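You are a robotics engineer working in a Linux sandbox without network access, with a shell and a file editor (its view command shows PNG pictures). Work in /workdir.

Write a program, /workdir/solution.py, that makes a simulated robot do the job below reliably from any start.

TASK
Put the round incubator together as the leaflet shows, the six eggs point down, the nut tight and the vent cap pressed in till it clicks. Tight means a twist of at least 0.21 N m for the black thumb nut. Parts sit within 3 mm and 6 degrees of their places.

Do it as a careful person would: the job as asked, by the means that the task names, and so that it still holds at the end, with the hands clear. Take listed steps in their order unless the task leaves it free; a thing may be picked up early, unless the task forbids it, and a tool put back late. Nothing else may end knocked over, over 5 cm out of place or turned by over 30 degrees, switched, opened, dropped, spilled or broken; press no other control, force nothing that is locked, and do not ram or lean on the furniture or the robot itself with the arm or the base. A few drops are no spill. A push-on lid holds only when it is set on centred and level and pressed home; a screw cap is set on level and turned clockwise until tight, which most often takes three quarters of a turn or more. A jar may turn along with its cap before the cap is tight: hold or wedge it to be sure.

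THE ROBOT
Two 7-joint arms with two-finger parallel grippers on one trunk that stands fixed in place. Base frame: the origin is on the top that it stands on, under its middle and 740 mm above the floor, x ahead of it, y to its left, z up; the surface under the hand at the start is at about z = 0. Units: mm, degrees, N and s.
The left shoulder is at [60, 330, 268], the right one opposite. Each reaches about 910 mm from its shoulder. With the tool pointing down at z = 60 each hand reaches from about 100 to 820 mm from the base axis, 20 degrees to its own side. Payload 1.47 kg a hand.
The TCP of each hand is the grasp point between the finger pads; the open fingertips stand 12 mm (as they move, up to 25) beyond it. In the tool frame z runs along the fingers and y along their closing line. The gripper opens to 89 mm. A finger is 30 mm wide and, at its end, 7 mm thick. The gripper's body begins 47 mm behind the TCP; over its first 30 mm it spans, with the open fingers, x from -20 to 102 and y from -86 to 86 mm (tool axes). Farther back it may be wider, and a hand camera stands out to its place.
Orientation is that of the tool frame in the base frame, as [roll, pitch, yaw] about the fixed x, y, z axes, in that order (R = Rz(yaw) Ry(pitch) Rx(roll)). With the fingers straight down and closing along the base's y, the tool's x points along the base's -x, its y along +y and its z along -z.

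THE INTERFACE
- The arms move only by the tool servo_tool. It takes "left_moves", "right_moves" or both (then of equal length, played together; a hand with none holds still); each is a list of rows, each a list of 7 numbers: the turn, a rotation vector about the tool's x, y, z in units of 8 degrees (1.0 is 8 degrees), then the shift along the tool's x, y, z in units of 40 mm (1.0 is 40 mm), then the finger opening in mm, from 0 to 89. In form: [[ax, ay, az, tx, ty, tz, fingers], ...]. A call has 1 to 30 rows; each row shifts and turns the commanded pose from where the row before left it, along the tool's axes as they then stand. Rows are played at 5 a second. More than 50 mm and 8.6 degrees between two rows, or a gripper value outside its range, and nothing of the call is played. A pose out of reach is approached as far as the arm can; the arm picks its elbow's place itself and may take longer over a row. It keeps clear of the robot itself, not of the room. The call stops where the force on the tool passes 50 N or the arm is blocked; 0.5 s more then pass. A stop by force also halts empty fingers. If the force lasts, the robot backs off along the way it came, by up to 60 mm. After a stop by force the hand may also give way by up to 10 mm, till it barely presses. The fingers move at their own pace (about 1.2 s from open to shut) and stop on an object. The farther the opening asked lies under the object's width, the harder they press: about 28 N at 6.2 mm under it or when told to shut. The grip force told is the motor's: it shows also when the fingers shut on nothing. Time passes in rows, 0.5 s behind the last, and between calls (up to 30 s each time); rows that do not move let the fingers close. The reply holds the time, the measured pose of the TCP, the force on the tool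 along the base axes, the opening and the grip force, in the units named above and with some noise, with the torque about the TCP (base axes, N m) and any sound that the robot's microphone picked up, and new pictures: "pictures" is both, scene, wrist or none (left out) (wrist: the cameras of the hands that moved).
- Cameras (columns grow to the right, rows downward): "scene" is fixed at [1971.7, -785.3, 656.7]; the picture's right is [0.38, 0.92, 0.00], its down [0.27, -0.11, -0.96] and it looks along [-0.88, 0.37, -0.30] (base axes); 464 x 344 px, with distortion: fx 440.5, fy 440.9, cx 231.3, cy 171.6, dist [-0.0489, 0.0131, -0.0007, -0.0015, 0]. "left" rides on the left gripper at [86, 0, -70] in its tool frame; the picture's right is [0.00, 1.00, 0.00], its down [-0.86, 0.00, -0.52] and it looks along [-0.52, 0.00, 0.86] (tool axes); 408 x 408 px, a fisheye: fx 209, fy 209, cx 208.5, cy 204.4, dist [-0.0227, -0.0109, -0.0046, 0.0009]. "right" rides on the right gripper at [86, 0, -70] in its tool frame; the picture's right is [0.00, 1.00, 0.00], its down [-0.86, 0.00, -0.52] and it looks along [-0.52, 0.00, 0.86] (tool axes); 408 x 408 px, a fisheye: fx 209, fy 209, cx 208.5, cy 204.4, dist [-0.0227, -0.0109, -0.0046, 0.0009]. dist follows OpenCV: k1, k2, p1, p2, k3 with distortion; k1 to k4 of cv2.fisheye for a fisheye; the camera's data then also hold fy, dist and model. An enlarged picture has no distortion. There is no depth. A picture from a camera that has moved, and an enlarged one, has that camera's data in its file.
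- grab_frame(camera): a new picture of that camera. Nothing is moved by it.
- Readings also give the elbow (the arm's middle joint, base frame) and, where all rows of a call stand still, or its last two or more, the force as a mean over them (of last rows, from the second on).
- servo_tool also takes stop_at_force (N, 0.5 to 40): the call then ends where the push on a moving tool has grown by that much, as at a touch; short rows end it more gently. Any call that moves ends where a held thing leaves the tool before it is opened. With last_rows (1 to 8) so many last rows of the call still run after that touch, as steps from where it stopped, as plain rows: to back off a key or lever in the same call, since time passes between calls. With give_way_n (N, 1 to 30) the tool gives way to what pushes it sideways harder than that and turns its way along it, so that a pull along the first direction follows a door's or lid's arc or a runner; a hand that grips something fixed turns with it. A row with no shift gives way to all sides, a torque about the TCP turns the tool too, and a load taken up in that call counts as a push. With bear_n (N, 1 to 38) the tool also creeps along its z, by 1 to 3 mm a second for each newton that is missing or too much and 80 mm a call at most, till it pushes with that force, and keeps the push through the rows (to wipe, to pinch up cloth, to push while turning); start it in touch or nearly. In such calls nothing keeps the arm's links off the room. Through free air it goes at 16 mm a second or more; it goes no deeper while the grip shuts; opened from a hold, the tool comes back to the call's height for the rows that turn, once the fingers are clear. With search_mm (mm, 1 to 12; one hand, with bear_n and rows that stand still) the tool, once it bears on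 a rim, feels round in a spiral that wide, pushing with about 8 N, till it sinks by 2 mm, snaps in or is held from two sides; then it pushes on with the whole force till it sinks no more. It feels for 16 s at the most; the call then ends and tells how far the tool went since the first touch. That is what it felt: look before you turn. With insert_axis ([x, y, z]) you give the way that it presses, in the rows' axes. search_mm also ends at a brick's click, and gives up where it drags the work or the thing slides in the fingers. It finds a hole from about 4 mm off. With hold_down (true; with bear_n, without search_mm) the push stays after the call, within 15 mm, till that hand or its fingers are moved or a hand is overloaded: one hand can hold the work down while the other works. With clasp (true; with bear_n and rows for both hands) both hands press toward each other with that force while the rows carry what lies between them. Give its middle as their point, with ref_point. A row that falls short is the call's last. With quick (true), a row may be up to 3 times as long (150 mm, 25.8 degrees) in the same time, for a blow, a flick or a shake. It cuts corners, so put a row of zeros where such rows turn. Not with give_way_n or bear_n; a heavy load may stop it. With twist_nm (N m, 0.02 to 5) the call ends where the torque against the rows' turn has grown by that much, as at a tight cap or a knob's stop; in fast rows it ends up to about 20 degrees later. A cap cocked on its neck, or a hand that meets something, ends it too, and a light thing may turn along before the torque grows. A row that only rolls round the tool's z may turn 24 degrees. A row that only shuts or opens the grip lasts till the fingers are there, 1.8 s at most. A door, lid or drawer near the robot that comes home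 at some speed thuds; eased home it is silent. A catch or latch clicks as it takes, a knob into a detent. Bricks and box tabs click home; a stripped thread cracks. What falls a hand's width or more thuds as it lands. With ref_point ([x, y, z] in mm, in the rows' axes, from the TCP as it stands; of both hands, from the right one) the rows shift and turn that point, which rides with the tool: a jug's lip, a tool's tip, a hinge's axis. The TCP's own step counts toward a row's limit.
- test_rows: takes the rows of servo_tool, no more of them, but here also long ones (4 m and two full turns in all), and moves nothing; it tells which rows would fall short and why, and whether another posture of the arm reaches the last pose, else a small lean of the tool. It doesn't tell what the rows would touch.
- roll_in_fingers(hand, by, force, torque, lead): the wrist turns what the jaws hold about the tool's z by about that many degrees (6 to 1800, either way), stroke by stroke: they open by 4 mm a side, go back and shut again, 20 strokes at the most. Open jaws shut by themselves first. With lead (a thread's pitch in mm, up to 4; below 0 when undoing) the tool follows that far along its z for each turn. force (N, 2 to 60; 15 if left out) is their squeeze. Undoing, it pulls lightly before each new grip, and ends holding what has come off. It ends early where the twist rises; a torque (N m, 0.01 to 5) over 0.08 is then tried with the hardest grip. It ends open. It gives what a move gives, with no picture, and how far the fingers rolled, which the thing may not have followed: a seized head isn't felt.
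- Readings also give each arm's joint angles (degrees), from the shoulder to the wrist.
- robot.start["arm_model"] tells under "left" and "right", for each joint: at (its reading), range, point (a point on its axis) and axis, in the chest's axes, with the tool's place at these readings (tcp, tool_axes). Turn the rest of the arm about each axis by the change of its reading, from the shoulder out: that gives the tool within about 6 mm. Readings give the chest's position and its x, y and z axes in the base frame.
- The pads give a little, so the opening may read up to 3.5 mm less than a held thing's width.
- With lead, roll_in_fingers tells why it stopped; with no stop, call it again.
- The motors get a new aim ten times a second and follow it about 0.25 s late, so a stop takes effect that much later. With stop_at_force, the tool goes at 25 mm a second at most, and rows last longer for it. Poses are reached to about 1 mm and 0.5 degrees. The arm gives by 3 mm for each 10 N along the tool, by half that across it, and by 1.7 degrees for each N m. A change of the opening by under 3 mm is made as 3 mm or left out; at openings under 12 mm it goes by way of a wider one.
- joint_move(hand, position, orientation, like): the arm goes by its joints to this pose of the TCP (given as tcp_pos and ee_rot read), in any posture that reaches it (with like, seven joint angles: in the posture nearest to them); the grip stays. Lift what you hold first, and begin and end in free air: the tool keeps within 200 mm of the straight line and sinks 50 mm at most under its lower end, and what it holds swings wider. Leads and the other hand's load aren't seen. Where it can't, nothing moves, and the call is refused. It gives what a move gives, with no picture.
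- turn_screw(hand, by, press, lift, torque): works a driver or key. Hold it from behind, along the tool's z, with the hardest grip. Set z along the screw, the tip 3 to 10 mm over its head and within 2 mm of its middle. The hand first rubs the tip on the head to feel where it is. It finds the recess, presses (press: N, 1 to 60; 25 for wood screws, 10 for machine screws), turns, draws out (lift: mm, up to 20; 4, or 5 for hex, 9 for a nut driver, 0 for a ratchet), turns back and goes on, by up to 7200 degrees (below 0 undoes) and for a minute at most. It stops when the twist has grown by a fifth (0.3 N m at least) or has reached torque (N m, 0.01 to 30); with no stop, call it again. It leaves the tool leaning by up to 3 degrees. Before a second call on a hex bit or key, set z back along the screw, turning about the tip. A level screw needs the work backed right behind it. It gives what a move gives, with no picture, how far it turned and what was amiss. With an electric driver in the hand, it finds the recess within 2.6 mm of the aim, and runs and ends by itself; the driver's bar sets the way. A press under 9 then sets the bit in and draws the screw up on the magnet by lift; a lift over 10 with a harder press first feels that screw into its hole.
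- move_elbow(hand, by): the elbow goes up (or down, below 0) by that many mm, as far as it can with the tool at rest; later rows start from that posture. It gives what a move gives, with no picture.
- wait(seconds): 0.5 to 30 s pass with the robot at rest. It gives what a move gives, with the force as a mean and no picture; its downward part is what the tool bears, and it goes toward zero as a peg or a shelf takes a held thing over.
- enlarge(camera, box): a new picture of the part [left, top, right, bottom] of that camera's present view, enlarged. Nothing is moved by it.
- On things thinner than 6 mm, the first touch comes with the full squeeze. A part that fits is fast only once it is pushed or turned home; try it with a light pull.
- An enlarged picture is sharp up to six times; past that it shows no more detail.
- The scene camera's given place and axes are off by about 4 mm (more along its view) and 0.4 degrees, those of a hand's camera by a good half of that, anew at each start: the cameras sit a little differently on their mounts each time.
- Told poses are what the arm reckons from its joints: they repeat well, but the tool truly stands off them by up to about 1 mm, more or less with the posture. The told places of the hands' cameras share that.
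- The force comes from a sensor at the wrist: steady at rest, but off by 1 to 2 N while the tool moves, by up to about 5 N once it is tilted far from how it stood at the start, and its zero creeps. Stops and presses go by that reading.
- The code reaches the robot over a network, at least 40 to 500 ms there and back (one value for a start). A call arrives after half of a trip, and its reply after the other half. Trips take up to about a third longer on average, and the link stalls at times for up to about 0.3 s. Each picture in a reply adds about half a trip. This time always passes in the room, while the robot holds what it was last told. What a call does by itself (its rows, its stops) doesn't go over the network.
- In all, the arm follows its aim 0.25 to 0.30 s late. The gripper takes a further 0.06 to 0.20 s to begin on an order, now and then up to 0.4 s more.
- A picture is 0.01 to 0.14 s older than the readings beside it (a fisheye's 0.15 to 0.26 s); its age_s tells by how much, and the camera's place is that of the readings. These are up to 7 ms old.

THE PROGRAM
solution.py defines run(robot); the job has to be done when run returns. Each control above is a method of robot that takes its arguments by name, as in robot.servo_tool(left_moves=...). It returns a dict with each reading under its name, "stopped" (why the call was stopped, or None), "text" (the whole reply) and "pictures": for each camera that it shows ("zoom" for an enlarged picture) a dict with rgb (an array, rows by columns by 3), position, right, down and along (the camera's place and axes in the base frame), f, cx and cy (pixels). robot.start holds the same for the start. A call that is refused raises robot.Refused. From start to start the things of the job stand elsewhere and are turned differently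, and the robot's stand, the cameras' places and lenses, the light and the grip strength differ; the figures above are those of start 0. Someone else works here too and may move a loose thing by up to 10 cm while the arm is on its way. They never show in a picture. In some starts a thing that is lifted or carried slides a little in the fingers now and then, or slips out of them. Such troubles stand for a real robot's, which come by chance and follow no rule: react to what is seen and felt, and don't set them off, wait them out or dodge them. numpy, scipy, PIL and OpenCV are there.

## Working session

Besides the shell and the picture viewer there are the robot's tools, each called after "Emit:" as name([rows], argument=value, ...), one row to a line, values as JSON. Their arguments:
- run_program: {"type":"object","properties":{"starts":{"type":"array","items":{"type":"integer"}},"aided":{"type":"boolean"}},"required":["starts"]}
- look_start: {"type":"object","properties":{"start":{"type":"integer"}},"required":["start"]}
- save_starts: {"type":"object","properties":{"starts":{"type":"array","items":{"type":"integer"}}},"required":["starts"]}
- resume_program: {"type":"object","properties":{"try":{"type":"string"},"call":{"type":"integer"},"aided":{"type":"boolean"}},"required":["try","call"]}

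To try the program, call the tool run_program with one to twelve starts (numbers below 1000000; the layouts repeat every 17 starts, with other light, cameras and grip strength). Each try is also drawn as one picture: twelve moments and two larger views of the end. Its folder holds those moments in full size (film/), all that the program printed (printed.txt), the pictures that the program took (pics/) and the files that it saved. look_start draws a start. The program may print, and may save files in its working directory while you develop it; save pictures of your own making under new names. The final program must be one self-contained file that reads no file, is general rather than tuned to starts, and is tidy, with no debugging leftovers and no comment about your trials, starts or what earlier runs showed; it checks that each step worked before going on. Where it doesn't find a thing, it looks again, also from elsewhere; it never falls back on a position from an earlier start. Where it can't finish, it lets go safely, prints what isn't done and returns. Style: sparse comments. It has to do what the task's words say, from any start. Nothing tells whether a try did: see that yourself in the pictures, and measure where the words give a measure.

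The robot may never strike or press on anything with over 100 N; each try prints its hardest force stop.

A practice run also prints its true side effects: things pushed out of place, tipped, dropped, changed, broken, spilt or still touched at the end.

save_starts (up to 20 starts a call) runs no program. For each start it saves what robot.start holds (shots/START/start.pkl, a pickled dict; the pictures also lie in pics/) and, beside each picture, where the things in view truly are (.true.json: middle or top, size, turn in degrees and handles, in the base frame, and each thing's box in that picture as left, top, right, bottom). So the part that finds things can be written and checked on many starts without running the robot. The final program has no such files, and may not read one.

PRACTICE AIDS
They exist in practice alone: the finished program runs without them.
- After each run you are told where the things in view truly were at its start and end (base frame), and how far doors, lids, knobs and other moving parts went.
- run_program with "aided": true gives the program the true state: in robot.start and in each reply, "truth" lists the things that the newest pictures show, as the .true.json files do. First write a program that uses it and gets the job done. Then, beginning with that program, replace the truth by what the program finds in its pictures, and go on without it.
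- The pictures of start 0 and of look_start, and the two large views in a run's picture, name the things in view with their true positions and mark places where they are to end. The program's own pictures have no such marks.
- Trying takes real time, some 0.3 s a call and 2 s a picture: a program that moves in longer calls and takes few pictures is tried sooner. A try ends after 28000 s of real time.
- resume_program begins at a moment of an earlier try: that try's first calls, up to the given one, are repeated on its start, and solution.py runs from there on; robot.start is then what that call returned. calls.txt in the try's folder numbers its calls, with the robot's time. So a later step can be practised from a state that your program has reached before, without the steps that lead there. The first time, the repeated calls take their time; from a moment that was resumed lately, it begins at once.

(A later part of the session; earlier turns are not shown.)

View /workdir/runs/002_start1/pics/000_scene.png

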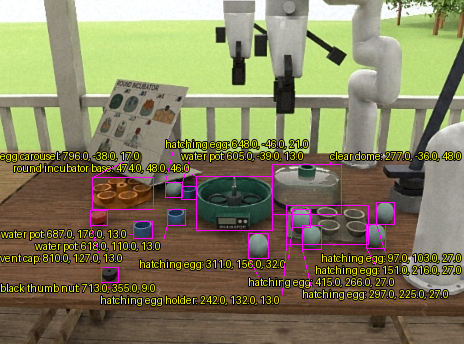

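```bash
cd /workdir; cat > /tmp/a.py <<'E'
import pickle, json, numpy as np, cv2
ims=[]
for i in range(17):
    s=pickle.load(open(f'shots/{i}/start.pkl','rb'))
    p=s['pictures']['scene']
    print('START',i,'cam',p['position'],p['rgb'].shape,p['f'],'L',s['left_tcp_pos'],s['left_ee_rot'],'R',s['right_tcp_pos'],s['right_ee_rot'], s['chest position'])
    T={}
    for c in ('scene','left','right'):
        for t in json.load(open(f'shots/{i}/pics/000_{c}.true.json'))['things']:
            T[(t['name'],tuple(t['centre']))]=t
    for k,t in sorted(T.items()):
        print('   ',t['name'],t['centre'],t['size'],t['yaw'],t['tilt'],t['foot_top_z'], {a:b for a,b in t.items() if a not in('name','centre','size','yaw','tilt','foot_top_z','box')} or '')
    ims.append(p['rgb'])
ims.append(ims[0]*0)
for k in range(2):
    M=np.vstack([np.hstack(ims[k*9+r*3:k*9+r*3+3]) for r in range(3)])
    cv2.imwrite(f'/tmp/scenes{k}.png',M[...,::-1])
E
python3 /tmp/a.py
```

```text
START 0 cam [1971.7 -785.3  656.7] (344, 464, 3) 440.5 L [462.7, -4.3, 354.4] [180.0, 0.1, 180.0] R [665.1, -329.9, 216.2] [-180.0, 0.0, -180.0] [0.0, -0.0, 267.9]
    black thumb nut [328.0, -311.0, 9.0] [31.0, 31.0, 18.0] 57.0 0 [0.0, 18.0] 
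    clear dome [634.0, 80.0, 48.0] [189.0, 189.0, 95.0] -1.0 0 [0.0, 95.0] 
    egg carousel [181.0, -25.0, 17.0] [170.0, 167.0, 34.0] -7.0 0 [0.0, 34.0] 
    hatching egg [425.0, -220.0, 27.0] [42.0, 42.0, 55.0] -91.0 0 [0.0, 55.0] 
    hatching egg [517.0, -274.0, 27.0] [42.0, 42.0, 55.0] -169.0 0 [0.0, 55.0] 
    hatching egg [589.0, -67.0, 31.0] [42.0, 42.0, 55.0] 0.0 0 [4.0, 59.0] 
    hatching egg [672.0, -195.0, 27.0] [42.0, 42.0, 55.0] 57.0 0 [0.0, 55.0] 
    hatching egg [692.0, -321.0, 27.0] [42.0, 42.0, 55.0] 13.0 0 [0.0, 55.0] 
    hatching egg [802.0, -112.0, 27.0] [42.0, 42.0, 55.0] -90.0 0 [0.0, 55.0] 
    hatching egg holder [655.0, -100.0, 13.0] [196.0, 128.0, 26.0] 0.0 0 [0.0, 26.0] 
    leaflet [423.0, 314.0, 133.0] [420.0, 193.0, 265.0] 0.0 0 [0.0, 265.0] 
    round incubator base [420.0, -53.0, 46.0] [200.0, 216.0, 92.0] 0.0 0 [0.0, 92.0] 
    vent cap [48.0, -239.0, 13.0] [40.0, 40.0, 26.0] 148.0 0 [0.0, 26.0] 
    water pot [52.0, 111.0, 13.0] [42.0, 42.0, 25.0] 13.0 0 [0.0, 25.0] 
    water pot [416.0, -295.0, 13.0] [42.0, 42.0, 25.0] 166.0 0 [0.0, 25.0] 
    water pot [429.0, 99.0, 13.0] [42.0, 42.0, 25.0] -82.0 0 [0.0, 25.0] 
START 1 cam [ 439.6 1057.5  510. ] (344, 464, 3) 427.2 L [374.0, 272.8, 343.0] [180.0, -0.1, -179.8] R [462.6, -8.2, 342.8] [-180.0, 0.0, -180.0] [0.1, 0.1, 268.0]
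    black thumb nut [713.0, 355.0, 9.0] [31.0, 31.0, 18.0] 148.0 0 [0.0, 18.0] 
    clear dome [277.0, -36.0, 48.0] [189.0, 189.0, 95.0] -150.0 0 [0.0, 95.0] 
    egg carousel [796.0, -38.0, 17.0] [170.0, 167.0, 34.0] 121.0 0 [0.0, 34.0] 
    hatching egg [97.0, 103.0, 27.0] [42.0, 42.0, 55.0] 49.0 0 [0.0, 55.0] 
    hatching egg [151.0, 216.0, 27.0] [42.0, 42.0, 55.0] 109.0 0 [0.0, 55.0] 
    hatching egg [297.0, 225.0, 27.0] [42.0, 42.0, 55.0] -80.0 0 [0.0, 55.0] 
    hatching egg [311.0, 156.0, 32.0] [42.0, 42.0, 55.0] 176.0 16 [0.0, 64.0] 
    hatching egg [415.0, 266.0, 27.0] [42.0, 42.0, 55.0] -23.0 0 [0.0, 55.0] 
    hatching egg [648.0, -46.0, 21.0] [42.0, 42.0, 55.0] -64.0 84 [-7.0, 48.0] 
    hatching egg holder [242.0, 132.0, 13.0] [196.0, 128.0, 26.0] 174.0 0 [0.0, 26.0] 
    round incubator base [474.0, 48.0, 46.0] [200.0, 216.0, 92.0] 180.0 0 [0.0, 92.0] 
    vent cap [810.0, 127.0, 13.0] [40.0, 40.0, 26.0] 0.0 0 [0.0, 26.0] 
    water pot [605.0, -39.0, 13.0] [42.0, 42.0, 25.0] -179.0 0 [0.0, 25.0] 
    water pot [618.0, 110.0, 13.0] [42.0, 42.0, 25.0] 161.0 0 [0.0, 25.0] 
    water pot [687.0, 176.0, 13.0] [42.0, 42.0, 25.0] -77.0 0 [0.0, 25.0] 
START 2 cam [1176.7  745.7  379.3] (344, 464, 3) 423.8 L [536.7, 376.4, 270.8] [-179.9, 0.0, -180.0] R [451.8, -97.8, 250.7] [180.0, -0.1, 179.9] [0.1, 0.1, 267.9]
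    black thumb nut [644.0, 101.0, 9.0] [31.0, 31.0, 18.0] -101.0 0 [0.0, 18.0] 
    clear dome [260.0, -90.0, 48.0] [189.0, 189.0, 95.0] -180.0 0 [0.0, 95.0] 
    egg carousel [765.0, -65.0, 17.0] [170.0, 167.0, 34.0] 94.0 0 [0.0, 34.0] 
    hatching egg [84.0, 176.0, 27.0] [42.0, 42.0, 55.0] 172.0 0 [0.0, 55.0] 
    hatching egg [256.0, 223.0, 27.0] [42.0, 42.0, 55.0] 22.0 0 [0.0, 55.0] 
    hatching egg [258.0, 60.0, 31.0] [42.0, 42.0, 55.0] -180.0 0 [4.0, 59.0] 
    hatching egg [259.0, 290.0, 27.0] [42.0, 42.0, 55.0] -88.0 0 [0.0, 55.0] 
    hatching egg [372.0, 294.0, 27.0] [42.0, 42.0, 55.0] 133.0 0 [0.0, 55.0] 
    hatching egg [520.0, -99.0, 27.0] [42.0, 42.0, 55.0] -21.0 0 [0.0, 55.0] 
    hatching egg holder [257.0, 93.0, 13.0] [196.0, 128.0, 26.0] -180.0 0 [0.0, 26.0] 
    leaflet [426.0, -307.0, 133.0] [420.0, 193.0, 265.0] -178.0 0 [0.0, 265.0] 
    round incubator base [480.0, 53.0, 46.0] [200.0, 216.0, 92.0] -180.0 0 [0.0, 92.0] 
    vent cap [843.0, 138.0, 13.0] [40.0, 40.0, 26.0] -120.0 0 [0.0, 26.0] 
    water pot [502.0, 239.0, 13.0] [42.0, 42.0, 25.0] 1.0 0 [0.0, 25.0] 
    water pot [719.0, 87.0, 13.0] [42.0, 42.0, 25.0] -44.0 0 [0.0, 25.0] 
    water pot [816.0, 228.0, 13.0] [42.0, 42.0, 25.0] 125.0 0 [0.0, 25.0] 
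START 3 cam [1147.9  596.1  500.9] (344, 464, 3) 370.4 L [394.2, 338.5, 300.2] [-180.0, 0.0, -179.9] R [381.0, -91.3, 360.3] [179.7, 0.2, -180.0] [0.1, 0.0, 268.0]
    black thumb nut [786.0, -63.0, 9.0] [31.0, 31.0, 18.0] 159.0 0 [0.0, 18.0] 
    clear dome [210.0, -90.0, 48.0] [189.0, 189.0, 95.0] -180.0 0 [0.0, 95.0] 
    egg carousel [649.0, 7.0, 17.0] [170.0, 167.0, 34.0] -177.0 0 [0.0, 34.0] 
    hatching egg [50.0, 98.0, 27.0] [42.0, 42.0, 55.0] -168.0 0 [0.0, 55.0] 
    hatching egg [226.0, 311.0, 27.0] [42.0, 42.0, 55.0] -21.0 0 [0.0, 55.0] 
    hatching egg [247.0, 216.0, 27.0] [42.0, 42.0, 55.0] 28.0 0 [0.0, 55.0] 
    hatching egg [318.0, 234.0, 27.0] [42.0, 42.0, 55.0] 72.0 0 [0.0, 55.0] 
    hatching egg [367.0, -99.0, 27.0] [42.0, 42.0, 55.0] -168.0 0 [0.0, 55.0] 
    hatching egg [415.0, 214.0, 27.0] [42.0, 42.0, 55.0] 38.0 0 [0.0, 55.0] 
    hatching egg holder [195.0, 100.0, 13.0] [196.0, 128.0, 26.0] 180.0 0 [0.0, 26.0] 
    leaflet [404.0, -305.0, 133.0] [420.0, 193.0, 265.0] -178.0 0 [0.0, 265.0] 
    round incubator base [430.0, 53.0, 46.0] [200.0, 216.0, 92.0] -180.0 0 [0.0, 92.0] 
    vent cap [469.0, -155.0, 13.0] [40.0, 40.0, 26.0] 9.0 0 [0.0, 26.0] 
    water pot [610.0, 189.0, 13.0] [42.0, 42.0, 25.0] 73.0 0 [0.0, 25.0] 
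    water pot [756.0, 196.0, 13.0] [42.0, 42.0, 25.0] -143.0 0 [0.0, 25.0] 
    water pot [825.0, 29.0, 13.0] [42.0, 42.0, 25.0] -91.0 0 [0.0, 25.0] 
START 4 cam [1360.   214.3  424.1] (344, 464, 3) 371.0 L [381.7, 333.7, 344.8] [-180.0, 0.0, -180.0] R [386.9, -60.7, 291.6] [-180.0, 0.0, -180.0] [-0.2, -0.0, 268.1]
    black thumb nut [659.0, 75.0, 9.0] [31.0, 31.0, 18.0] -3.0 0 [0.0, 18.0] 
    clear dome [210.0, -98.0, 48.0] [189.0, 189.0, 95.0] -174.0 0 [0.0, 95.0] 
    egg carousel [657.0, -79.0, 17.0] [170.0, 167.0, 34.0] 175.0 0 [0.0, 34.0] 
    hatching egg [55.0, 91.0, 27.0] [42.0, 42.0, 55.0] -169.0 0 [0.0, 55.0] 
    hatching egg [129.0, 67.0, 31.0] [42.0, 42.0, 55.0] 180.0 0 [4.0, 59.0] 
    hatching egg [215.0, 322.0, 27.0] [42.0, 42.0, 55.0] 36.0 0 [0.0, 55.0] 
    hatching egg [356.0, 300.0, 27.0] [42.0, 42.0, 55.0] 61.0 0 [0.0, 55.0] 
    hatching egg [378.0, 215.0, 27.0] [42.0, 42.0, 55.0] -148.0 0 [0.0, 55.0] 
    hatching egg [429.0, -134.0, 27.0] [42.0, 42.0, 55.0] 58.0 0 [0.0, 55.0] 
    hatching egg holder [195.0, 100.0, 13.0] [196.0, 128.0, 26.0] 180.0 0 [0.0, 26.0] 
    leaflet [430.0, -319.0, 133.0] [420.0, 193.0, 265.0] -180.0 0 [0.0, 265.0] 
    round incubator base [430.0, 53.0, 46.0] [200.0, 216.0, 92.0] -180.0 0 [0.0, 92.0] 
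    vent cap [598.0, 79.0, 13.0] [40.0, 40.0, 26.0] -73.0 0 [0.0, 26.0] 
    water pot [456.0, 252.0, 13.0] [42.0, 42.0, 25.0] 32.0 0 [0.0, 25.0] 
    water pot [797.0, 97.0, 13.0] [42.0, 42.0, 25.0] -179.0 0 [0.0, 25.0] 
    water pot [871.0, 164.0, 13.0] [42.0, 42.0, 25.0] -24.0 0 [0.0, 25.0] 
START 5 cam [1212.1  792.4  491.9] (344, 464, 3) 370.2 L [355.4, 297.3, 346.7] [179.9, 0.0, -179.9] R [384.5, -75.6, 329.8] [-180.0, 0.1, -179.9] [-0.0, 0.1, 268.1]
    black thumb nut [848.0, 125.0, 9.0] [31.0, 31.0, 18.0] 61.0 0 [0.0, 18.0] 
    clear dome [250.0, -95.0, 48.0] [189.0, 189.0, 95.0] 172.0 0 [0.0, 95.0] 
    egg carousel [823.0, -28.0, 17.0] [170.0, 167.0, 34.0] -67.0 0 [0.0, 34.0] 
    hatching egg [131.0, 141.0, 27.0] [42.0, 42.0, 55.0] 84.0 0 [0.0, 55.0] 
    hatching egg [224.0, 338.0, 27.0] [42.0, 42.0, 55.0] 115.0 0 [0.0, 55.0] 
    hatching egg [306.0, 129.0, 31.0] [42.0, 42.0, 55.0] -179.0 0 [4.0, 59.0] 
    hatching egg [403.0, 292.0, 27.0] [42.0, 42.0, 55.0] 27.0 0 [0.0, 55.0] 
    hatching egg [459.0, -96.0, 27.0] [42.0, 42.0, 55.0] 11.0 0 [0.0, 55.0] 
    hatching egg [475.0, 278.0, 27.0] [42.0, 42.0, 55.0] -92.0 0 [0.0, 55.0] 
    hatching egg holder [240.0, 95.0, 13.0] [196.0, 128.0, 26.0] -179.0 0 [0.0, 26.0] 
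    leaflet [590.0, -253.0, 133.0] [420.0, 193.0, 265.0] 180.0 0 [0.0, 265.0] 
    round incubator base [480.0, 53.0, 46.0] [200.0, 216.0, 92.0] -180.0 0 [0.0, 92.0] 
    vent cap [647.0, 156.0, 13.0] [40.0, 40.0, 26.0] 19.0 0 [0.0, 26.0] 
    water pot [357.0, 218.0, 13.0] [42.0, 42.0, 25.0] -73.0 0 [0.0, 25.0] 
    water pot [572.0, 261.0, 13.0] [42.0, 42.0, 25.0] -156.0 0 [0.0, 25.0] 
    water pot [746.0, 133.0, 13.0] [42.0, 42.0, 25.0] 8.0 0 [0.0, 25.0] 
START 6 cam [ 520.3 1140.9  411.1] (344, 464, 3) 303.4 L [385.0, 257.8, 309.8] [-180.0, 0.0, -179.9] R [387.9, -56.6, 356.3] [180.0, 0.0, -180.0] [-0.1, -0.2, 267.9]
    black thumb nut [781.0, 136.0, 9.0] [31.0, 31.0, 18.0] -108.0 0 [0.0, 18.0] 
    clear dome [210.0, -90.0, 48.0] [189.0, 189.0, 95.0] -180.0 0 [0.0, 95.0] 
    egg carousel [654.0, -11.0, 17.0] [170.0, 167.0, 34.0] 179.0 0 [0.0, 34.0] 
    hatching egg [171.0, 58.0, 31.0] [42.0, 42.0, 55.0] 179.0 0 [4.0, 59.0] 
    hatching egg [177.0, 303.0, 27.0] [42.0, 42.0, 55.0] -39.0 0 [0.0, 55.0] 
    hatching egg [238.0, 123.0, 31.0] [42.0, 42.0, 55.0] 179.0 0 [4.0, 59.0] 
    hatching egg [256.0, 319.0, 27.0] [42.0, 42.0, 55.0] -48.0 0 [0.0, 55.0] 
    hatching egg [350.0, 323.0, 27.0] [42.0, 42.0, 55.0] -56.0 0 [0.0, 55.0] 
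    hatching egg [412.0, -94.0, 27.0] [42.0, 42.0, 55.0] 115.0 0 [0.0, 55.0] 
    hatching egg holder [172.0, 91.0, 13.0] [196.0, 128.0, 26.0] 179.0 0 [0.0, 26.0] 
    round incubator base [435.0, 85.0, 46.0] [200.0, 216.0, 92.0] -172.0 0 [0.0, 92.0] 
    vent cap [669.0, 275.0, 13.0] [40.0, 40.0, 26.0] 100.0 0 [0.0, 26.0] 
    water pot [502.0, -127.0, 13.0] [42.0, 42.0, 25.0] 63.0 0 [0.0, 25.0] 
    water pot [595.0, 241.0, 13.0] [42.0, 42.0, 25.0] 170.0 0 [0.0, 25.0] 
    water pot [898.0, 190.0, 13.0] [42.0, 42.0, 25.0] -161.0 0 [0.0, 25.0] 
START 7 cam [1208.2  633.9  443. ] (344, 464, 3) 365.2 L [463.4, 442.6, 261.4] [-180.0, 0.0, -179.9] R [390.7, -28.5, 331.0] [-180.0, 0.0, 180.0] [0.0, 0.1, 267.9]
    black thumb nut [741.0, 206.0, 9.0] [31.0, 31.0, 18.0] -134.0 0 [0.0, 18.0] 
    clear dome [166.0, -86.0, 48.0] [189.0, 189.0, 95.0] 178.0 0 [0.0, 95.0] 
    egg carousel [614.0, 30.0, 17.0] [170.0, 167.0, 34.0] 175.0 0 [0.0, 34.0] 
    hatching egg [62.0, 184.0, 27.0] [42.0, 42.0, 55.0] 136.0 0 [0.0, 55.0] 
    hatching egg [145.0, 67.0, 31.0] [42.0, 42.0, 55.0] -180.0 0 [4.0, 59.0] 
    hatching egg [226.0, 244.0, 27.0] [42.0, 42.0, 55.0] -68.0 0 [0.0, 55.0] 
    hatching egg [339.0, 223.0, 27.0] [42.0, 42.0, 55.0] -148.0 0 [0.0, 55.0] 
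    hatching egg [442.0, -123.0, 27.0] [42.0, 42.0, 55.0] 70.0 0 [0.0, 55.0] 
    hatching egg [499.0, 212.0, 27.0] [42.0, 42.0, 55.0] -81.0 0 [0.0, 55.0] 
    hatching egg holder [145.0, 100.0, 13.0] [196.0, 128.0, 26.0] -180.0 0 [0.0, 26.0] 
    leaflet [400.0, -331.0, 133.0] [420.0, 193.0, 265.0] 180.0 0 [0.0, 265.0] 
    round incubator base [380.0, 53.0, 46.0] [200.0, 216.0, 92.0] -180.0 0 [0.0, 92.0] 
    vent cap [846.0, 8.0, 13.0] [40.0, 40.0, 26.0] -7.0 0 [0.0, 26.0] 
    water pot [414.0, 212.0, 13.0] [42.0, 42.0, 25.0] -80.0 0 [0.0, 25.0] 
    water pot [553.0, 299.0, 13.0] [42.0, 42.0, 25.0] -170.0 0 [0.0, 25.0] 
    water pot [760.0, 37.0, 13.0] [42.0, 42.0, 25.0] 32.0 0 [0.0, 25.0] 
START 8 cam [1328.7 -566.8  369.5] (344, 464, 3) 420.8 L [386.8, 60.4, 272.5] [180.0, 0.0, -180.0] R [549.4, -329.8, 272.0] [180.0, 0.0, 179.9] [0.0, 0.0, 268.0]
    black thumb nut [69.0, 196.0, 9.0] [31.0, 31.0, 18.0] -127.0 0 [0.0, 18.0] 
    clear dome [662.0, 84.0, 48.0] [189.0, 189.0, 95.0] -4.0 0 [0.0, 95.0] 
    egg carousel [165.0, -74.0, 17.0] [170.0, 167.0, 34.0] -2.0 0 [0.0, 34.0] 
    hatching egg [392.0, -158.0, 27.0] [42.0, 42.0, 55.0] -15.0 0 [0.0, 55.0] 
    hatching egg [465.0, -152.0, 27.0] [42.0, 42.0, 55.0] 20.0 0 [0.0, 55.0] 
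    hatching egg [476.0, -328.0, 27.0] [42.0, 42.0, 55.0] 84.0 0 [0.0, 55.0] 
    hatching egg [592.0, -292.0, 27.0] [42.0, 42.0, 55.0] -116.0 0 [0.0, 55.0] 
    hatching egg [702.0, -244.0, 27.0] [42.0, 42.0, 55.0] -74.0 0 [0.0, 55.0] 
    hatching egg [829.0, -134.0, 27.0] [42.0, 42.0, 55.0] -122.0 0 [0.0, 55.0] 
    hatching egg holder [655.0, -100.0, 13.0] [196.0, 128.0, 26.0] 0.0 0 [0.0, 26.0] 
    leaflet [452.0, 305.0, 133.0] [420.0, 193.0, 265.0] -1.0 0 [0.0, 265.0] 
    round incubator base [410.0, 20.0, 46.0] [200.0, 216.0, 92.0] 86.0 0 [0.0, 92.0] 
    vent cap [43.0, -236.0, 13.0] [40.0, 40.0, 26.0] 63.0 0 [0.0, 26.0] 
    water pot [12.0, -164.0, 13.0] [42.0, 42.0, 25.0] 162.0 0 [0.0, 25.0] 
    water pot [231.0, -306.0, 13.0] [42.0, 42.0, 25.0] -97.0 0 [0.0, 25.0] 
    water pot [322.0, -151.0, 13.0] [42.0, 42.0, 25.0] 56.0 0 [0.0, 25.0] 
START 9 cam [1636.4 -476.2  558.3] (344, 464, 3) 440.5 L [439.4, 143.7, 278.9] [-179.8, 0.1, -179.9] R [665.3, -330.4, 216.1] [-180.0, 0.0, 179.9] [-0.0, 0.1, 268.0]
    black thumb nut [59.0, -87.0, 9.0] [31.0, 31.0, 18.0] 147.0 0 [0.0, 18.0] 
    clear dome [673.0, 90.0, 48.0] [189.0, 189.0, 95.0] 1.0 0 [0.0, 95.0] 
    egg carousel [200.0, 74.0, 17.0] [170.0, 167.0, 34.0] -4.0 0 [0.0, 34.0] 
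    hatching egg [386.0, 136.0, 27.0] [42.0, 42.0, 55.0] 142.0 0 [0.0, 55.0] 
    hatching egg [509.0, 27.0, 27.0] [42.0, 42.0, 55.0] -158.0 0 [0.0, 55.0] 
    hatching egg [525.0, 94.0, 27.0] [42.0, 42.0, 55.0] 95.0 0 [0.0, 55.0] 
    hatching egg [584.0, -238.0, 27.0] [42.0, 42.0, 55.0] 138.0 0 [0.0, 55.0] 
    hatching egg [707.0, -265.0, 27.0] [42.0, 42.0, 55.0] 136.0 0 [0.0, 55.0] 
    hatching egg [829.0, -113.0, 27.0] [42.0, 42.0, 55.0] -168.0 0 [0.0, 55.0] 
    hatching egg holder [655.0, -100.0, 13.0] [196.0, 128.0, 26.0] 0.0 0 [0.0, 26.0] 
    leaflet [374.0, 310.0, 133.0] [420.0, 193.0, 265.0] 1.0 0 [0.0, 265.0] 
    round incubator base [420.0, -172.0, 46.0] [200.0, 216.0, 92.0] -87.0 0 [0.0, 92.0] 
    vent cap [167.0, -159.0, 13.0] [40.0, 40.0, 26.0] -96.0 0 [0.0, 26.0] 
    water pot [22.0, 112.0, 13.0] [42.0, 42.0, 25.0] 53.0 0 [0.0, 25.0] 
    water pot [238.0, -290.0, 13.0] [42.0, 42.0, 25.0] 53.0 0 [0.0, 25.0] 
    water pot [383.0, -4.0, 13.0] [42.0, 42.0, 25.0] -175.0 0 [0.0, 25.0] 
START 10 cam [1340.5  265.4  532.6] (344, 464, 3) 380.1 L [397.3, 237.3, 338.9] [180.0, 0.0, -180.0] R [315.3, -58.2, 296.7] [-180.0, 0.0, -180.0] [-0.0, 0.0, 268.1]
    black thumb nut [885.0, 92.0, 9.0] [31.0, 31.0, 18.0] 53.0 0 [0.0, 18.0] 
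    clear dome [247.0, -89.0, 48.0] [189.0, 189.0, 95.0] 180.0 0 [0.0, 95.0] 
    egg carousel [733.0, -67.0, 17.0] [170.0, 167.0, 34.0] 178.0 0 [0.0, 34.0] 
    hatching egg [144.0, 211.0, 27.0] [42.0, 42.0, 55.0] -160.0 0 [0.0, 55.0] 
    hatching egg [234.0, 210.0, 27.0] [42.0, 42.0, 55.0] 147.0 0 [0.0, 55.0] 
    hatching egg [330.0, 119.0, 31.0] [42.0, 42.0, 55.0] -180.0 0 [4.0, 59.0] 
    hatching egg [461.0, 255.0, 27.0] [42.0, 42.0, 55.0] -176.0 0 [0.0, 55.0] 
    hatching egg [467.0, -131.0, 27.0] [42.0, 42.0, 55.0] 6.0 0 [0.0, 55.0] 
    hatching egg [586.0, 209.0, 27.0] [42.0, 42.0, 55.0] -140.0 0 [0.0, 55.0] 
    hatching egg holder [265.0, 86.0, 13.0] [196.0, 128.0, 26.0] -180.0 0 [0.0, 26.0] 
    leaflet [464.0, -316.0, 133.0] [420.0, 193.0, 265.0] -180.0 0 [0.0, 265.0] 
    round incubator base [494.0, 57.0, 46.0] [200.0, 216.0, 92.0] -180.0 0 [0.0, 92.0] 
    vent cap [848.0, 216.0, 13.0] [40.0, 40.0, 26.0] -41.0 0 [0.0, 26.0] 
    water pot [585.0, 341.0, 13.0] [42.0, 42.0, 25.0] 142.0 0 [0.0, 25.0] 
    water pot [678.0, 210.0, 13.0] [42.0, 42.0, 25.0] -119.0 0 [0.0, 25.0] 
    water pot [710.0, 123.0, 13.0] [42.0, 42.0, 25.0] 155.0 0 [0.0, 25.0] 
START 11 cam [1045.6  795.   443.2] (344, 464, 3) 331.5 L [389.5, 250.8, 321.6] [180.0, 0.0, -180.0] R [386.5, -63.3, 315.5] [-179.8, 0.0, -179.9] [-0.1, -0.1, 267.8]
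    black thumb nut [677.0, 273.0, 9.0] [31.0, 31.0, 18.0] -83.0 0 [0.0, 18.0] 
    clear dome [233.0, -80.0, 48.0] [189.0, 189.0, 95.0] -180.0 0 [0.0, 95.0] 
    egg carousel [704.0, 8.0, 17.0] [170.0, 167.0, 34.0] -179.0 0 [0.0, 34.0] 
    hatching egg [92.0, 207.0, 27.0] [42.0, 42.0, 55.0] -53.0 0 [0.0, 55.0] 
    hatching egg [179.0, 67.0, 31.0] [42.0, 42.0, 55.0] -180.0 0 [4.0, 59.0] 
    hatching egg [180.0, 215.0, 27.0] [42.0, 42.0, 55.0] -109.0 0 [0.0, 55.0] 
    hatching egg [302.0, 290.0, 27.0] [42.0, 42.0, 55.0] -85.0 0 [0.0, 55.0] 
    hatching egg [311.0, 67.0, 31.0] [42.0, 42.0, 55.0] -180.0 0 [4.0, 59.0] 
    hatching egg [486.0, -60.0, 27.0] [42.0, 42.0, 55.0] -29.0 0 [0.0, 55.0] 
    hatching egg holder [245.0, 100.0, 13.0] [196.0, 128.0, 26.0] -180.0 0 [0.0, 26.0] 
    round incubator base [480.0, 100.0, 46.0] [200.0, 216.0, 92.0] -92.0 0 [0.0, 92.0] 
    vent cap [866.0, 22.0, 13.0] [40.0, 40.0, 26.0] -37.0 0 [0.0, 26.0] 
    water pot [631.0, 203.0, 13.0] [42.0, 42.0, 25.0] 6.0 0 [0.0, 25.0] 
    water pot [831.0, 216.0, 13.0] [42.0, 42.0, 25.0] -22.0 0 [0.0, 25.0] 
    water pot [904.0, 186.0, 13.0] [42.0, 42.0, 25.0] -32.0 0 [0.0, 25.0] 
START 12 cam [1325.5  563.6  397.8] (344, 464, 3) 428.3 L [417.0, 200.5, 283.9] [-180.0, 0.0, 180.0] R [449.2, -109.3, 330.1] [179.9, -0.1, -180.0] [-0.1, -0.2, 267.9]
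    black thumb nut [681.0, 310.0, 9.0] [31.0, 31.0, 18.0] -74.0 0 [0.0, 18.0] 
    clear dome [260.0, -90.0, 48.0] [189.0, 189.0, 95.0] -180.0 0 [0.0, 95.0] 
    egg carousel [687.0, -21.0, 17.0] [170.0, 167.0, 34.0] 91.0 0 [0.0, 34.0] 
    hatching egg [150.0, 68.0, 31.0] [42.0, 42.0, 55.0] 174.0 0 [4.0, 59.0] 
    hatching egg [301.0, 267.0, 21.0] [42.0, 42.0, 55.0] 97.0 84 [-8.0, 49.0] 
    hatching egg [394.0, 226.0, 27.0] [42.0, 42.0, 55.0] -177.0 0 [0.0, 55.0] 
    hatching egg [417.0, -132.0, 27.0] [42.0, 42.0, 55.0] -41.0 0 [0.0, 55.0] 
    hatching egg [469.0, 219.0, 27.0] [42.0, 42.0, 55.0] -76.0 0 [0.0, 55.0] 
    hatching egg [500.0, -136.0, 27.0] [42.0, 42.0, 55.0] -101.0 0 [0.0, 55.0] 
    hatching egg holder [219.0, 95.0, 13.0] [196.0, 128.0, 26.0] 174.0 0 [0.0, 26.0] 
    leaflet [472.0, -308.0, 133.0] [420.0, 193.0, 265.0] -178.0 0 [0.0, 265.0] 
    round incubator base [480.0, 53.0, 46.0] [200.0, 216.0, 92.0] -180.0 0 [0.0, 92.0] 
    vent cap [802.0, -194.0, 13.0] [40.0, 40.0, 26.0] -138.0 0 [0.0, 26.0] 
    water pot [713.0, 205.0, 13.0] [42.0, 42.0, 25.0] -124.0 0 [0.0, 25.0] 
    water pot [844.0, 64.0, 13.0] [42.0, 42.0, 25.0] -106.0 0 [0.0, 25.0] 
    water pot [912.0, 165.0, 13.0] [42.0, 42.0, 25.0] -39.0 0 [0.0, 25.0] 
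START 13 cam [1681.3  440.   496.2] (344, 464, 3) 440.5 L [339.5, 195.4, 342.8] [180.0, 0.0, 180.0] R [441.9, -137.8, 311.1] [-180.0, 0.0, 180.0] [-0.0, 0.1, 268.0]
    black thumb nut [745.0, -102.0, 9.0] [31.0, 31.0, 18.0] 85.0 0 [0.0, 18.0] 
    clear dome [257.0, -82.0, 48.0] [189.0, 189.0, 95.0] 176.0 0 [0.0, 95.0] 
    egg carousel [730.0, 61.0, 17.0] [170.0, 167.0, 34.0] -172.0 0 [0.0, 34.0] 
    hatching egg [110.0, 105.0, 27.0] [42.0, 42.0, 55.0] 54.0 0 [0.0, 55.0] 
    hatching egg [258.0, 73.0, 31.0] [42.0, 42.0, 55.0] -178.0 0 [4.0, 59.0] 
    hatching egg [274.0, 321.0, 27.0] [42.0, 42.0, 55.0] 1.0 0 [0.0, 55.0] 
    hatching egg [304.0, 232.0, 27.0] [42.0, 42.0, 55.0] 57.0 0 [0.0, 55.0] 
    hatching egg [432.0, 262.0, 27.0] [42.0, 42.0, 55.0] 56.0 0 [0.0, 55.0] 
    hatching egg [589.0, 260.0, 27.0] [42.0, 42.0, 55.0] 60.0 0 [0.0, 55.0] 
    hatching egg holder [257.0, 106.0, 13.0] [196.0, 128.0, 26.0] -178.0 0 [0.0, 26.0] 
    leaflet [505.0, -313.0, 133.0] [420.0, 193.0, 265.0] 179.0 0 [0.0, 265.0] 
    round incubator base [488.0, 37.0, 46.0] [200.0, 216.0, 92.0] -178.0 0 [0.0, 92.0] 
    vent cap [859.0, 219.0, 13.0] [40.0, 40.0, 26.0] -20.0 0 [0.0, 26.0] 
    water pot [590.0, -132.0, 13.0] [42.0, 42.0, 25.0] 56.0 0 [0.0, 25.0] 
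    water pot [725.0, 252.0, 13.0] [42.0, 42.0, 25.0] 106.0 0 [0.0, 25.0] 
    water pot [864.0, -9.0, 13.0] [42.0, 42.0, 25.0] 85.0 0 [0.0, 25.0] 
START 14 cam [1146.1  738.2  512.9] (344, 464, 3) 365.2 L [401.9, 229.3, 322.4] [179.9, -0.1, -180.0] R [377.6, -104.1, 341.4] [-180.0, 0.0, 180.0] [-0.1, -0.1, 268.0]
    black thumb nut [785.0, -102.0, 9.0] [31.0, 31.0, 18.0] -121.0 0 [0.0, 18.0] 
    clear dome [183.0, -95.0, 48.0] [189.0, 189.0, 95.0] 176.0 0 [0.0, 95.0] 
    egg carousel [656.0, -2.0, 17.0] [170.0, 167.0, 34.0] 175.0 0 [0.0, 34.0] 
    hatching egg [41.0, 211.0, 27.0] [42.0, 42.0, 55.0] 174.0 0 [0.0, 55.0] 
    hatching egg [134.0, 127.0, 31.0] [42.0, 42.0, 55.0] -178.0 0 [4.0, 59.0] 
    hatching egg [268.0, 65.0, 31.0] [42.0, 42.0, 55.0] -178.0 0 [4.0, 59.0] 
    hatching egg [274.0, 318.0, 27.0] [42.0, 42.0, 55.0] -12.0 0 [0.0, 55.0] 
    hatching egg [287.0, 253.0, 27.0] [42.0, 42.0, 55.0] 0.0 0 [0.0, 55.0] 
    hatching egg [374.0, 202.0, 27.0] [42.0, 42.0, 55.0] -66.0 0 [0.0, 55.0] 
    hatching egg holder [201.0, 96.0, 13.0] [196.0, 128.0, 26.0] -178.0 0 [0.0, 26.0] 
    leaflet [430.0, -319.0, 133.0] [420.0, 193.0, 265.0] -180.0 0 [0.0, 265.0] 
    round incubator base [434.0, -70.0, 46.0] [200.0, 216.0, 92.0] 5.0 0 [0.0, 92.0] 
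    vent cap [857.0, 108.0, 13.0] [40.0, 40.0, 26.0] -104.0 0 [0.0, 26.0] 
    water pot [491.0, 131.0, 13.0] [42.0, 42.0, 25.0] -173.0 0 [0.0, 25.0] 
    water pot [599.0, 183.0, 13.0] [42.0, 42.0, 25.0] -166.0 0 [0.0, 25.0] 
    water pot [616.0, 275.0, 13.0] [42.0, 42.0, 25.0] 119.0 0 [0.0, 25.0] 
START 15 cam [1572.2  742.6  549.3] (344, 464, 3) 440.5 L [471.5, 404.8, 280.5] [180.0, 0.0, -180.0] R [389.8, -37.8, 301.6] [-180.0, 0.0, -180.0] [0.0, -0.1, 268.1]
    black thumb nut [730.0, 317.0, 9.0] [31.0, 31.0, 18.0] -148.0 0 [0.0, 18.0] 
    clear dome [260.0, -90.0, 48.0] [189.0, 189.0, 95.0] -180.0 0 [0.0, 95.0] 
    egg carousel [676.0, 25.0, 17.0] [170.0, 167.0, 34.0] -178.0 0 [0.0, 34.0] 
    hatching egg [99.0, 185.0, 27.0] [42.0, 42.0, 55.0] 47.0 0 [0.0, 55.0] 
    hatching egg [228.0, 254.0, 27.0] [42.0, 42.0, 55.0] -145.0 0 [0.0, 55.0] 
    hatching egg [245.0, 67.0, 31.0] [42.0, 42.0, 55.0] 105.0 0 [4.0, 59.0] 
    hatching egg [311.0, 67.0, 31.0] [42.0, 42.0, 55.0] -180.0 0 [4.0, 59.0] 
    hatching egg [314.0, 279.0, 27.0] [42.0, 42.0, 55.0] -127.0 0 [0.0, 55.0] 
    hatching egg [415.0, 9.0, 27.0] [42.0, 42.0, 55.0] 22.0 0 [0.0, 55.0] 
    hatching egg holder [245.0, 100.0, 13.0] [196.0, 128.0, 26.0] 180.0 0 [0.0, 26.0] 
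    leaflet [390.0, -307.0, 133.0] [420.0, 193.0, 265.0] -178.0 0 [0.0, 265.0] 
    round incubator base [466.0, 203.0, 46.0] [200.0, 216.0, 92.0] 1.0 0 [0.0, 92.0] 
    vent cap [860.0, 96.0, 13.0] [40.0, 40.0, 26.0] -151.0 0 [0.0, 26.0] 
    water pot [525.0, -12.0, 13.0] [42.0, 42.0, 25.0] 52.0 0 [0.0, 25.0] 
    water pot [638.0, 282.0, 13.0] [42.0, 42.0, 25.0] -96.0 0 [0.0, 25.0] 
    water pot [871.0, -24.0, 13.0] [42.0, 42.0, 25.0] -97.0 0 [0.0, 25.0] 
START 16 cam [  693.7 -1035.9   480. ] (344, 464, 3) 402.6 L [462.3, -18.4, 295.8] [180.0, 0.0, -180.0] R [373.6, -505.2, 256.0] [179.9, 0.0, -180.0] [0.1, -0.1, 268.2]
    black thumb nut [114.0, -108.0, 9.0] [31.0, 31.0, 18.0] 79.0 0 [0.0, 18.0] 
    clear dome [587.0, -247.0, 48.0] [189.0, 189.0, 95.0] -45.0 0 [0.0, 95.0] 
    egg carousel [233.0, 57.0, 17.0] [170.0, 167.0, 34.0] -66.0 0 [0.0, 34.0] 
    hatching egg [247.0, -384.0, 27.0] [42.0, 42.0, 55.0] 120.0 0 [0.0, 55.0] 
    hatching egg [341.0, -445.0, 27.0] [42.0, 42.0, 55.0] 24.0 0 [0.0, 55.0] 
    hatching egg [403.0, -604.0, 27.0] [42.0, 42.0, 55.0] -24.0 0 [0.0, 55.0] 
    hatching egg [480.0, -59.0, 27.0] [42.0, 42.0, 55.0] 146.0 0 [0.0, 55.0] 
    hatching egg [491.0, -149.0, 27.0] [42.0, 42.0, 55.0] 43.0 0 [0.0, 55.0] 
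    hatching egg [618.0, -511.0, 27.0] [42.0, 42.0, 55.0] -119.0 0 [0.0, 55.0] 
    hatching egg holder [463.0, -392.0, 13.0] [196.0, 128.0, 26.0] -45.0 0 [0.0, 26.0] 
    leaflet [589.0, 47.0, 133.0] [420.0, 193.0, 265.0] -44.0 0 [0.0, 265.0] 
    round incubator base [330.0, -193.0, 46.0] [200.0, 216.0, 92.0] -45.0 0 [0.0, 92.0] 
    vent cap [35.0, -176.0, 13.0] [40.0, 40.0, 26.0] -62.0 0 [0.0, 26.0] 
    water pot [120.0, 198.0, 13.0] [42.0, 42.0, 25.0] -36.0 0 [0.0, 25.0] 
    water pot [156.0, -253.0, 13.0] [42.0, 42.0, 25.0] -33.0 0 [0.0, 25.0] 
    water pot [376.0, -25.0, 13.0] [42.0, 42.0, 25.0] -66.0 0 [0.0, 25.0] 
```

View /tmp/scenes0.png

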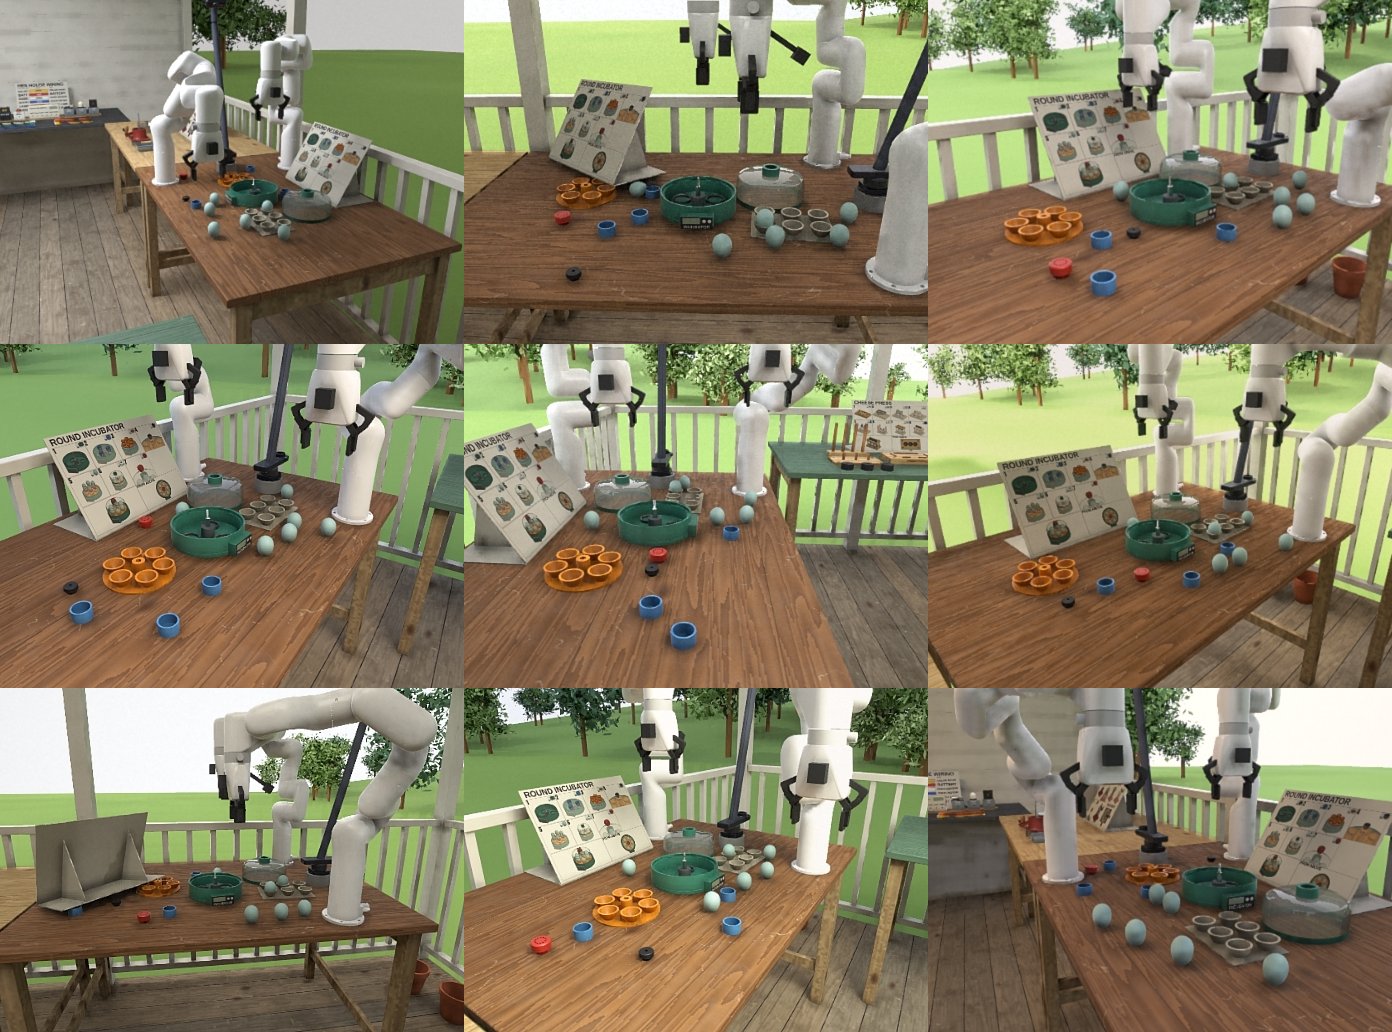

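View /tmp/scenes1.png

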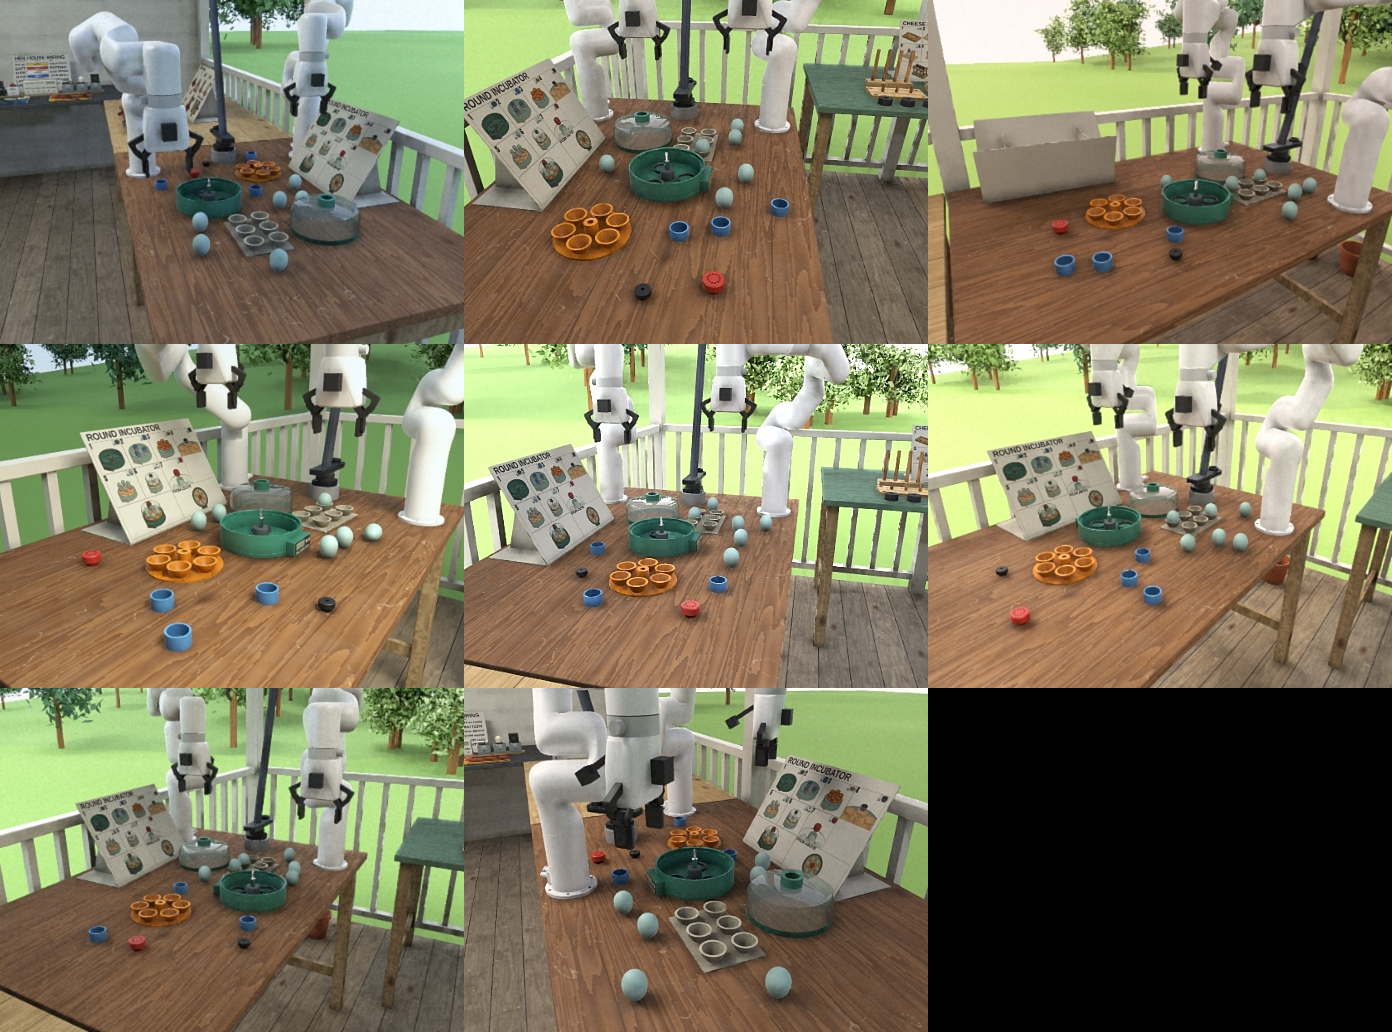

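```bash
cd /workdir; cat > solution.py <<'E'
import numpy as np, cv2
def run(robot):
    T=robot.start['truth']
    print(T)
    def z(cam,box,name):
        r=robot.enlarge(camera=cam,box=box)
        p=r['pictures']['zoom']
        print(name,box,p['rgb'].shape,{k:v for k,v in p.items() if k!='rgb'})
        cv2.imwrite(name+'.png',p['rgb'][...,::-1])
        return r
    r=z('scene',[70,70,215,210],'leaf')
    print(r['text'])
    for i,(x,y) in enumerate([(80,75),(130,75),(90,130),(140,130)]):
        z('scene',[x,y,x+76,y+70],f'leaf{i}')
    z('scene',[210,130,320,230],'base')
    z('scene',[140,185,230,245],'car')
    z('right',[104,80,304,280],'r')
    z('right',[160,100,240,180],'r2')
E
```

```text
(no output)
```

Emit:
run_program(starts=[12], aided=true)

```text
start 12: the program ran to its end; ended at 1 s after 9 calls; force stops 0; side effects: none; picture: runs/003_start12/film.png
truly, at the start (base frame, mm): round incubator base middle [480.0, 53.0, 46.0], turned -180.0 degrees; water pot middle [713.0, 205.0, 13.0], turned -124.0 degrees; water pot middle [844.0, 64.0, 13.0], turned -106.0 degrees; water pot middle [912.0, 165.0, 13.0], turned -39.0 degrees; egg carousel middle [687.0, -21.0, 17.0], turned 91.0 degrees; hatching egg middle [394.0, 226.0, 27.0], turned -177.0 degrees; hatching egg middle [417.0, -132.0, 27.0], turned -41.0 degrees; hatching egg middle [150.0, 68.0, 31.0], turned 174.0 degrees; hatching egg middle [469.0, 219.0, 27.0], turned -76.0 degrees; hatching egg middle [500.0, -136.0, 27.0], turned -101.0 degrees; hatching egg middle [301.0, 267.0, 21.0], turned 97.0 degrees; clear dome middle [260.0, -90.0, 48.0], turned -180.0 degrees; black thumb nut middle [681.0, 310.0, 9.0], turned -74.0 degrees; vent cap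 middle [802.0, -194.0, 13.0], turned -138.0 degrees; leaflet middle [472.0, -308.0, 133.0], turned -178.0 degrees; hatching egg holder middle [219.0, 95.0, 13.0], turned 174.0 degrees
truly, at the end (base frame, mm): round incubator base middle [480.0, 53.0, 46.0], turned -180.0 degrees; water pot middle [713.0, 205.0, 13.0], turned -124.0 degrees; water pot middle [844.0, 64.0, 13.0], turned -106.0 degrees; water pot middle [912.0, 165.0, 13.0], turned -39.0 degrees; egg carousel middle [687.0, -21.0, 17.0], turned 91.0 degrees; hatching egg middle [394.0, 226.0, 27.0], turned -177.0 degrees; hatching egg middle [417.0, -132.0, 27.0], turned -41.0 degrees; hatching egg middle [150.0, 68.0, 31.0], turned 174.0 degrees; hatching egg middle [469.0, 219.0, 27.0], turned -76.0 degrees; hatching egg middle [500.0, -136.0, 27.0], turned -101.0 degrees; hatching egg middle [301.0, 267.0, 21.0], turned 97.0 degrees; clear dome middle [260.0, -90.0, 48.0], turned -180.0 degrees; black thumb nut middle [681.0, 310.0, 9.0], turned -74.0 degrees; vent cap middle [802.0, -194.0, 13.0], turned -138.0 degrees; leaflet middle [472.0, -308.0, 133.0], turned -178.0 degrees; hatching egg holder middle [219.0, 95.0, 13.0], turned 174.0 degrees
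70, 215, 210] (348, 464, 3) {'position': array([1325.5,  563.6,  397.8]), 'right': array([-0.5843,  0.8116,  0.    ]), 'down': array([ 0.2557,  0.1841, -0.9491]), 'along': array([-0.7702, -0.5545, -0.315 ]), 'f': 1058.0, 'cx': 452.6, 'cy': 252.4, 'age_s': 0.133}
2.47 times; it has an f, cx and cy of its own
leaf0 [80, 75, 156, 145] (348, 464, 3) {'position': array([1325.5,  563.6,  397.8]), 'right': array([-0.5843,  0.8116,  0.    ]), 'down': array([ 0.2557,  0.1841, -0.9491]), 'along': array([-0.7702, -0.5545, -0.315 ]), 'f': 2112.3, 'cx': 793.2, 'cy': 479.0, 'age_s': 0.119}
leaf1 [130, 75, 206, 145] (348, 464, 3) {'position': array([1325.5,  563.6,  397.8]), 'right': array([-0.5843,  0.8116,  0.    ]), 'down': array([ 0.2557,  0.1841, -0.9491]), 'along': array([-0.7702, -0.5545, -0.315 ]), 'f': 2119.8, 'cx': 546.0, 'cy': 479.5, 'age_s': 0.138}
leaf2 [90, 130, 166, 200] (348, 464, 3) {'position': array([1325.5,  563.6,  397.8]), 'right': array([-0.5843,  0.8116,  0.    ]), 'down': array([ 0.2557,  0.1841, -0.9491]), 'along': array([-0.7702, -0.5545, -0.315 ]), 'f': 2122.3, 'cx': 745.3, 'cy': 206.6, 'age_s': 0.135}
leaf3 [140, 130, 216, 200] (348, 464, 3) {'position': array([1325.5,  563.6,  397.8]), 'right': array([-0.5843,  0.8116,  0.    ]), 'down': array([ 0.2557,  0.1841, -0.9491]), 'along': array([-0.7702, -0.5545, -0.315 ]), 'f': 2127.4, 'cx': 496.9, 'cy': 206.7, 'age_s': 0.121}
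base [210, 130, 320, 230] (348, 464, 3) {'position': array([1325.5,  563.6,  397.8]), 'right': array([-0.5843,  0.8116,  0.    ]), 'down': array([ 0.2557,  0.1841, -0.9491]), 'along': array([-0.7702, -0.5545, -0.315 ]), 'f': 1487.1, 'cx': 114.2, 'cy': 144.5, 'age_s': 0.107}
car [140, 185, 230, 245] (348, 464, 3) {'position': array([1325.5,  563.6,  397.8]), 'right': array([-0.5843,  0.8116,  0.    ]), 'down': array([ 0.2557,  0.1841, -0.9491]), 'along': array([-0.7702, -0.5545, -0.315 ]), 'f': 2201.8, 'cx': 470.3, 'cy': -49.6, 'age_s': 0.127}
r [104, 80, 304, 280] (408, 408, 3) {'position': array([ 363. , -109.3,  400.5]), 'right': array([9.0e-04, 1.0e+00, 1.6e-03]), 'down': array([ 0.8575, -0.0016,  0.5145]), 'along': array([ 0.5145,  0.0009, -0.8575]), 'f': 330.0, 'cx': 215.3, 'cy': 262.4, 'age_s': 0.199}
r2 [160, 100, 240, 180] (408, 408, 3) {'position': array([ 363. , -109.3,  400.5]), 'right': array([9.0e-04, 1.0e+00, 1.7e-03]), 'down': array([ 0.8575, -0.0016,  0.5145]), 'along': array([ 0.5145,  0.001 , -0.8575]), 'f': 916.8, 'cx': 247.1, 'cy': 515.6, 'age_s': 0.195}
```

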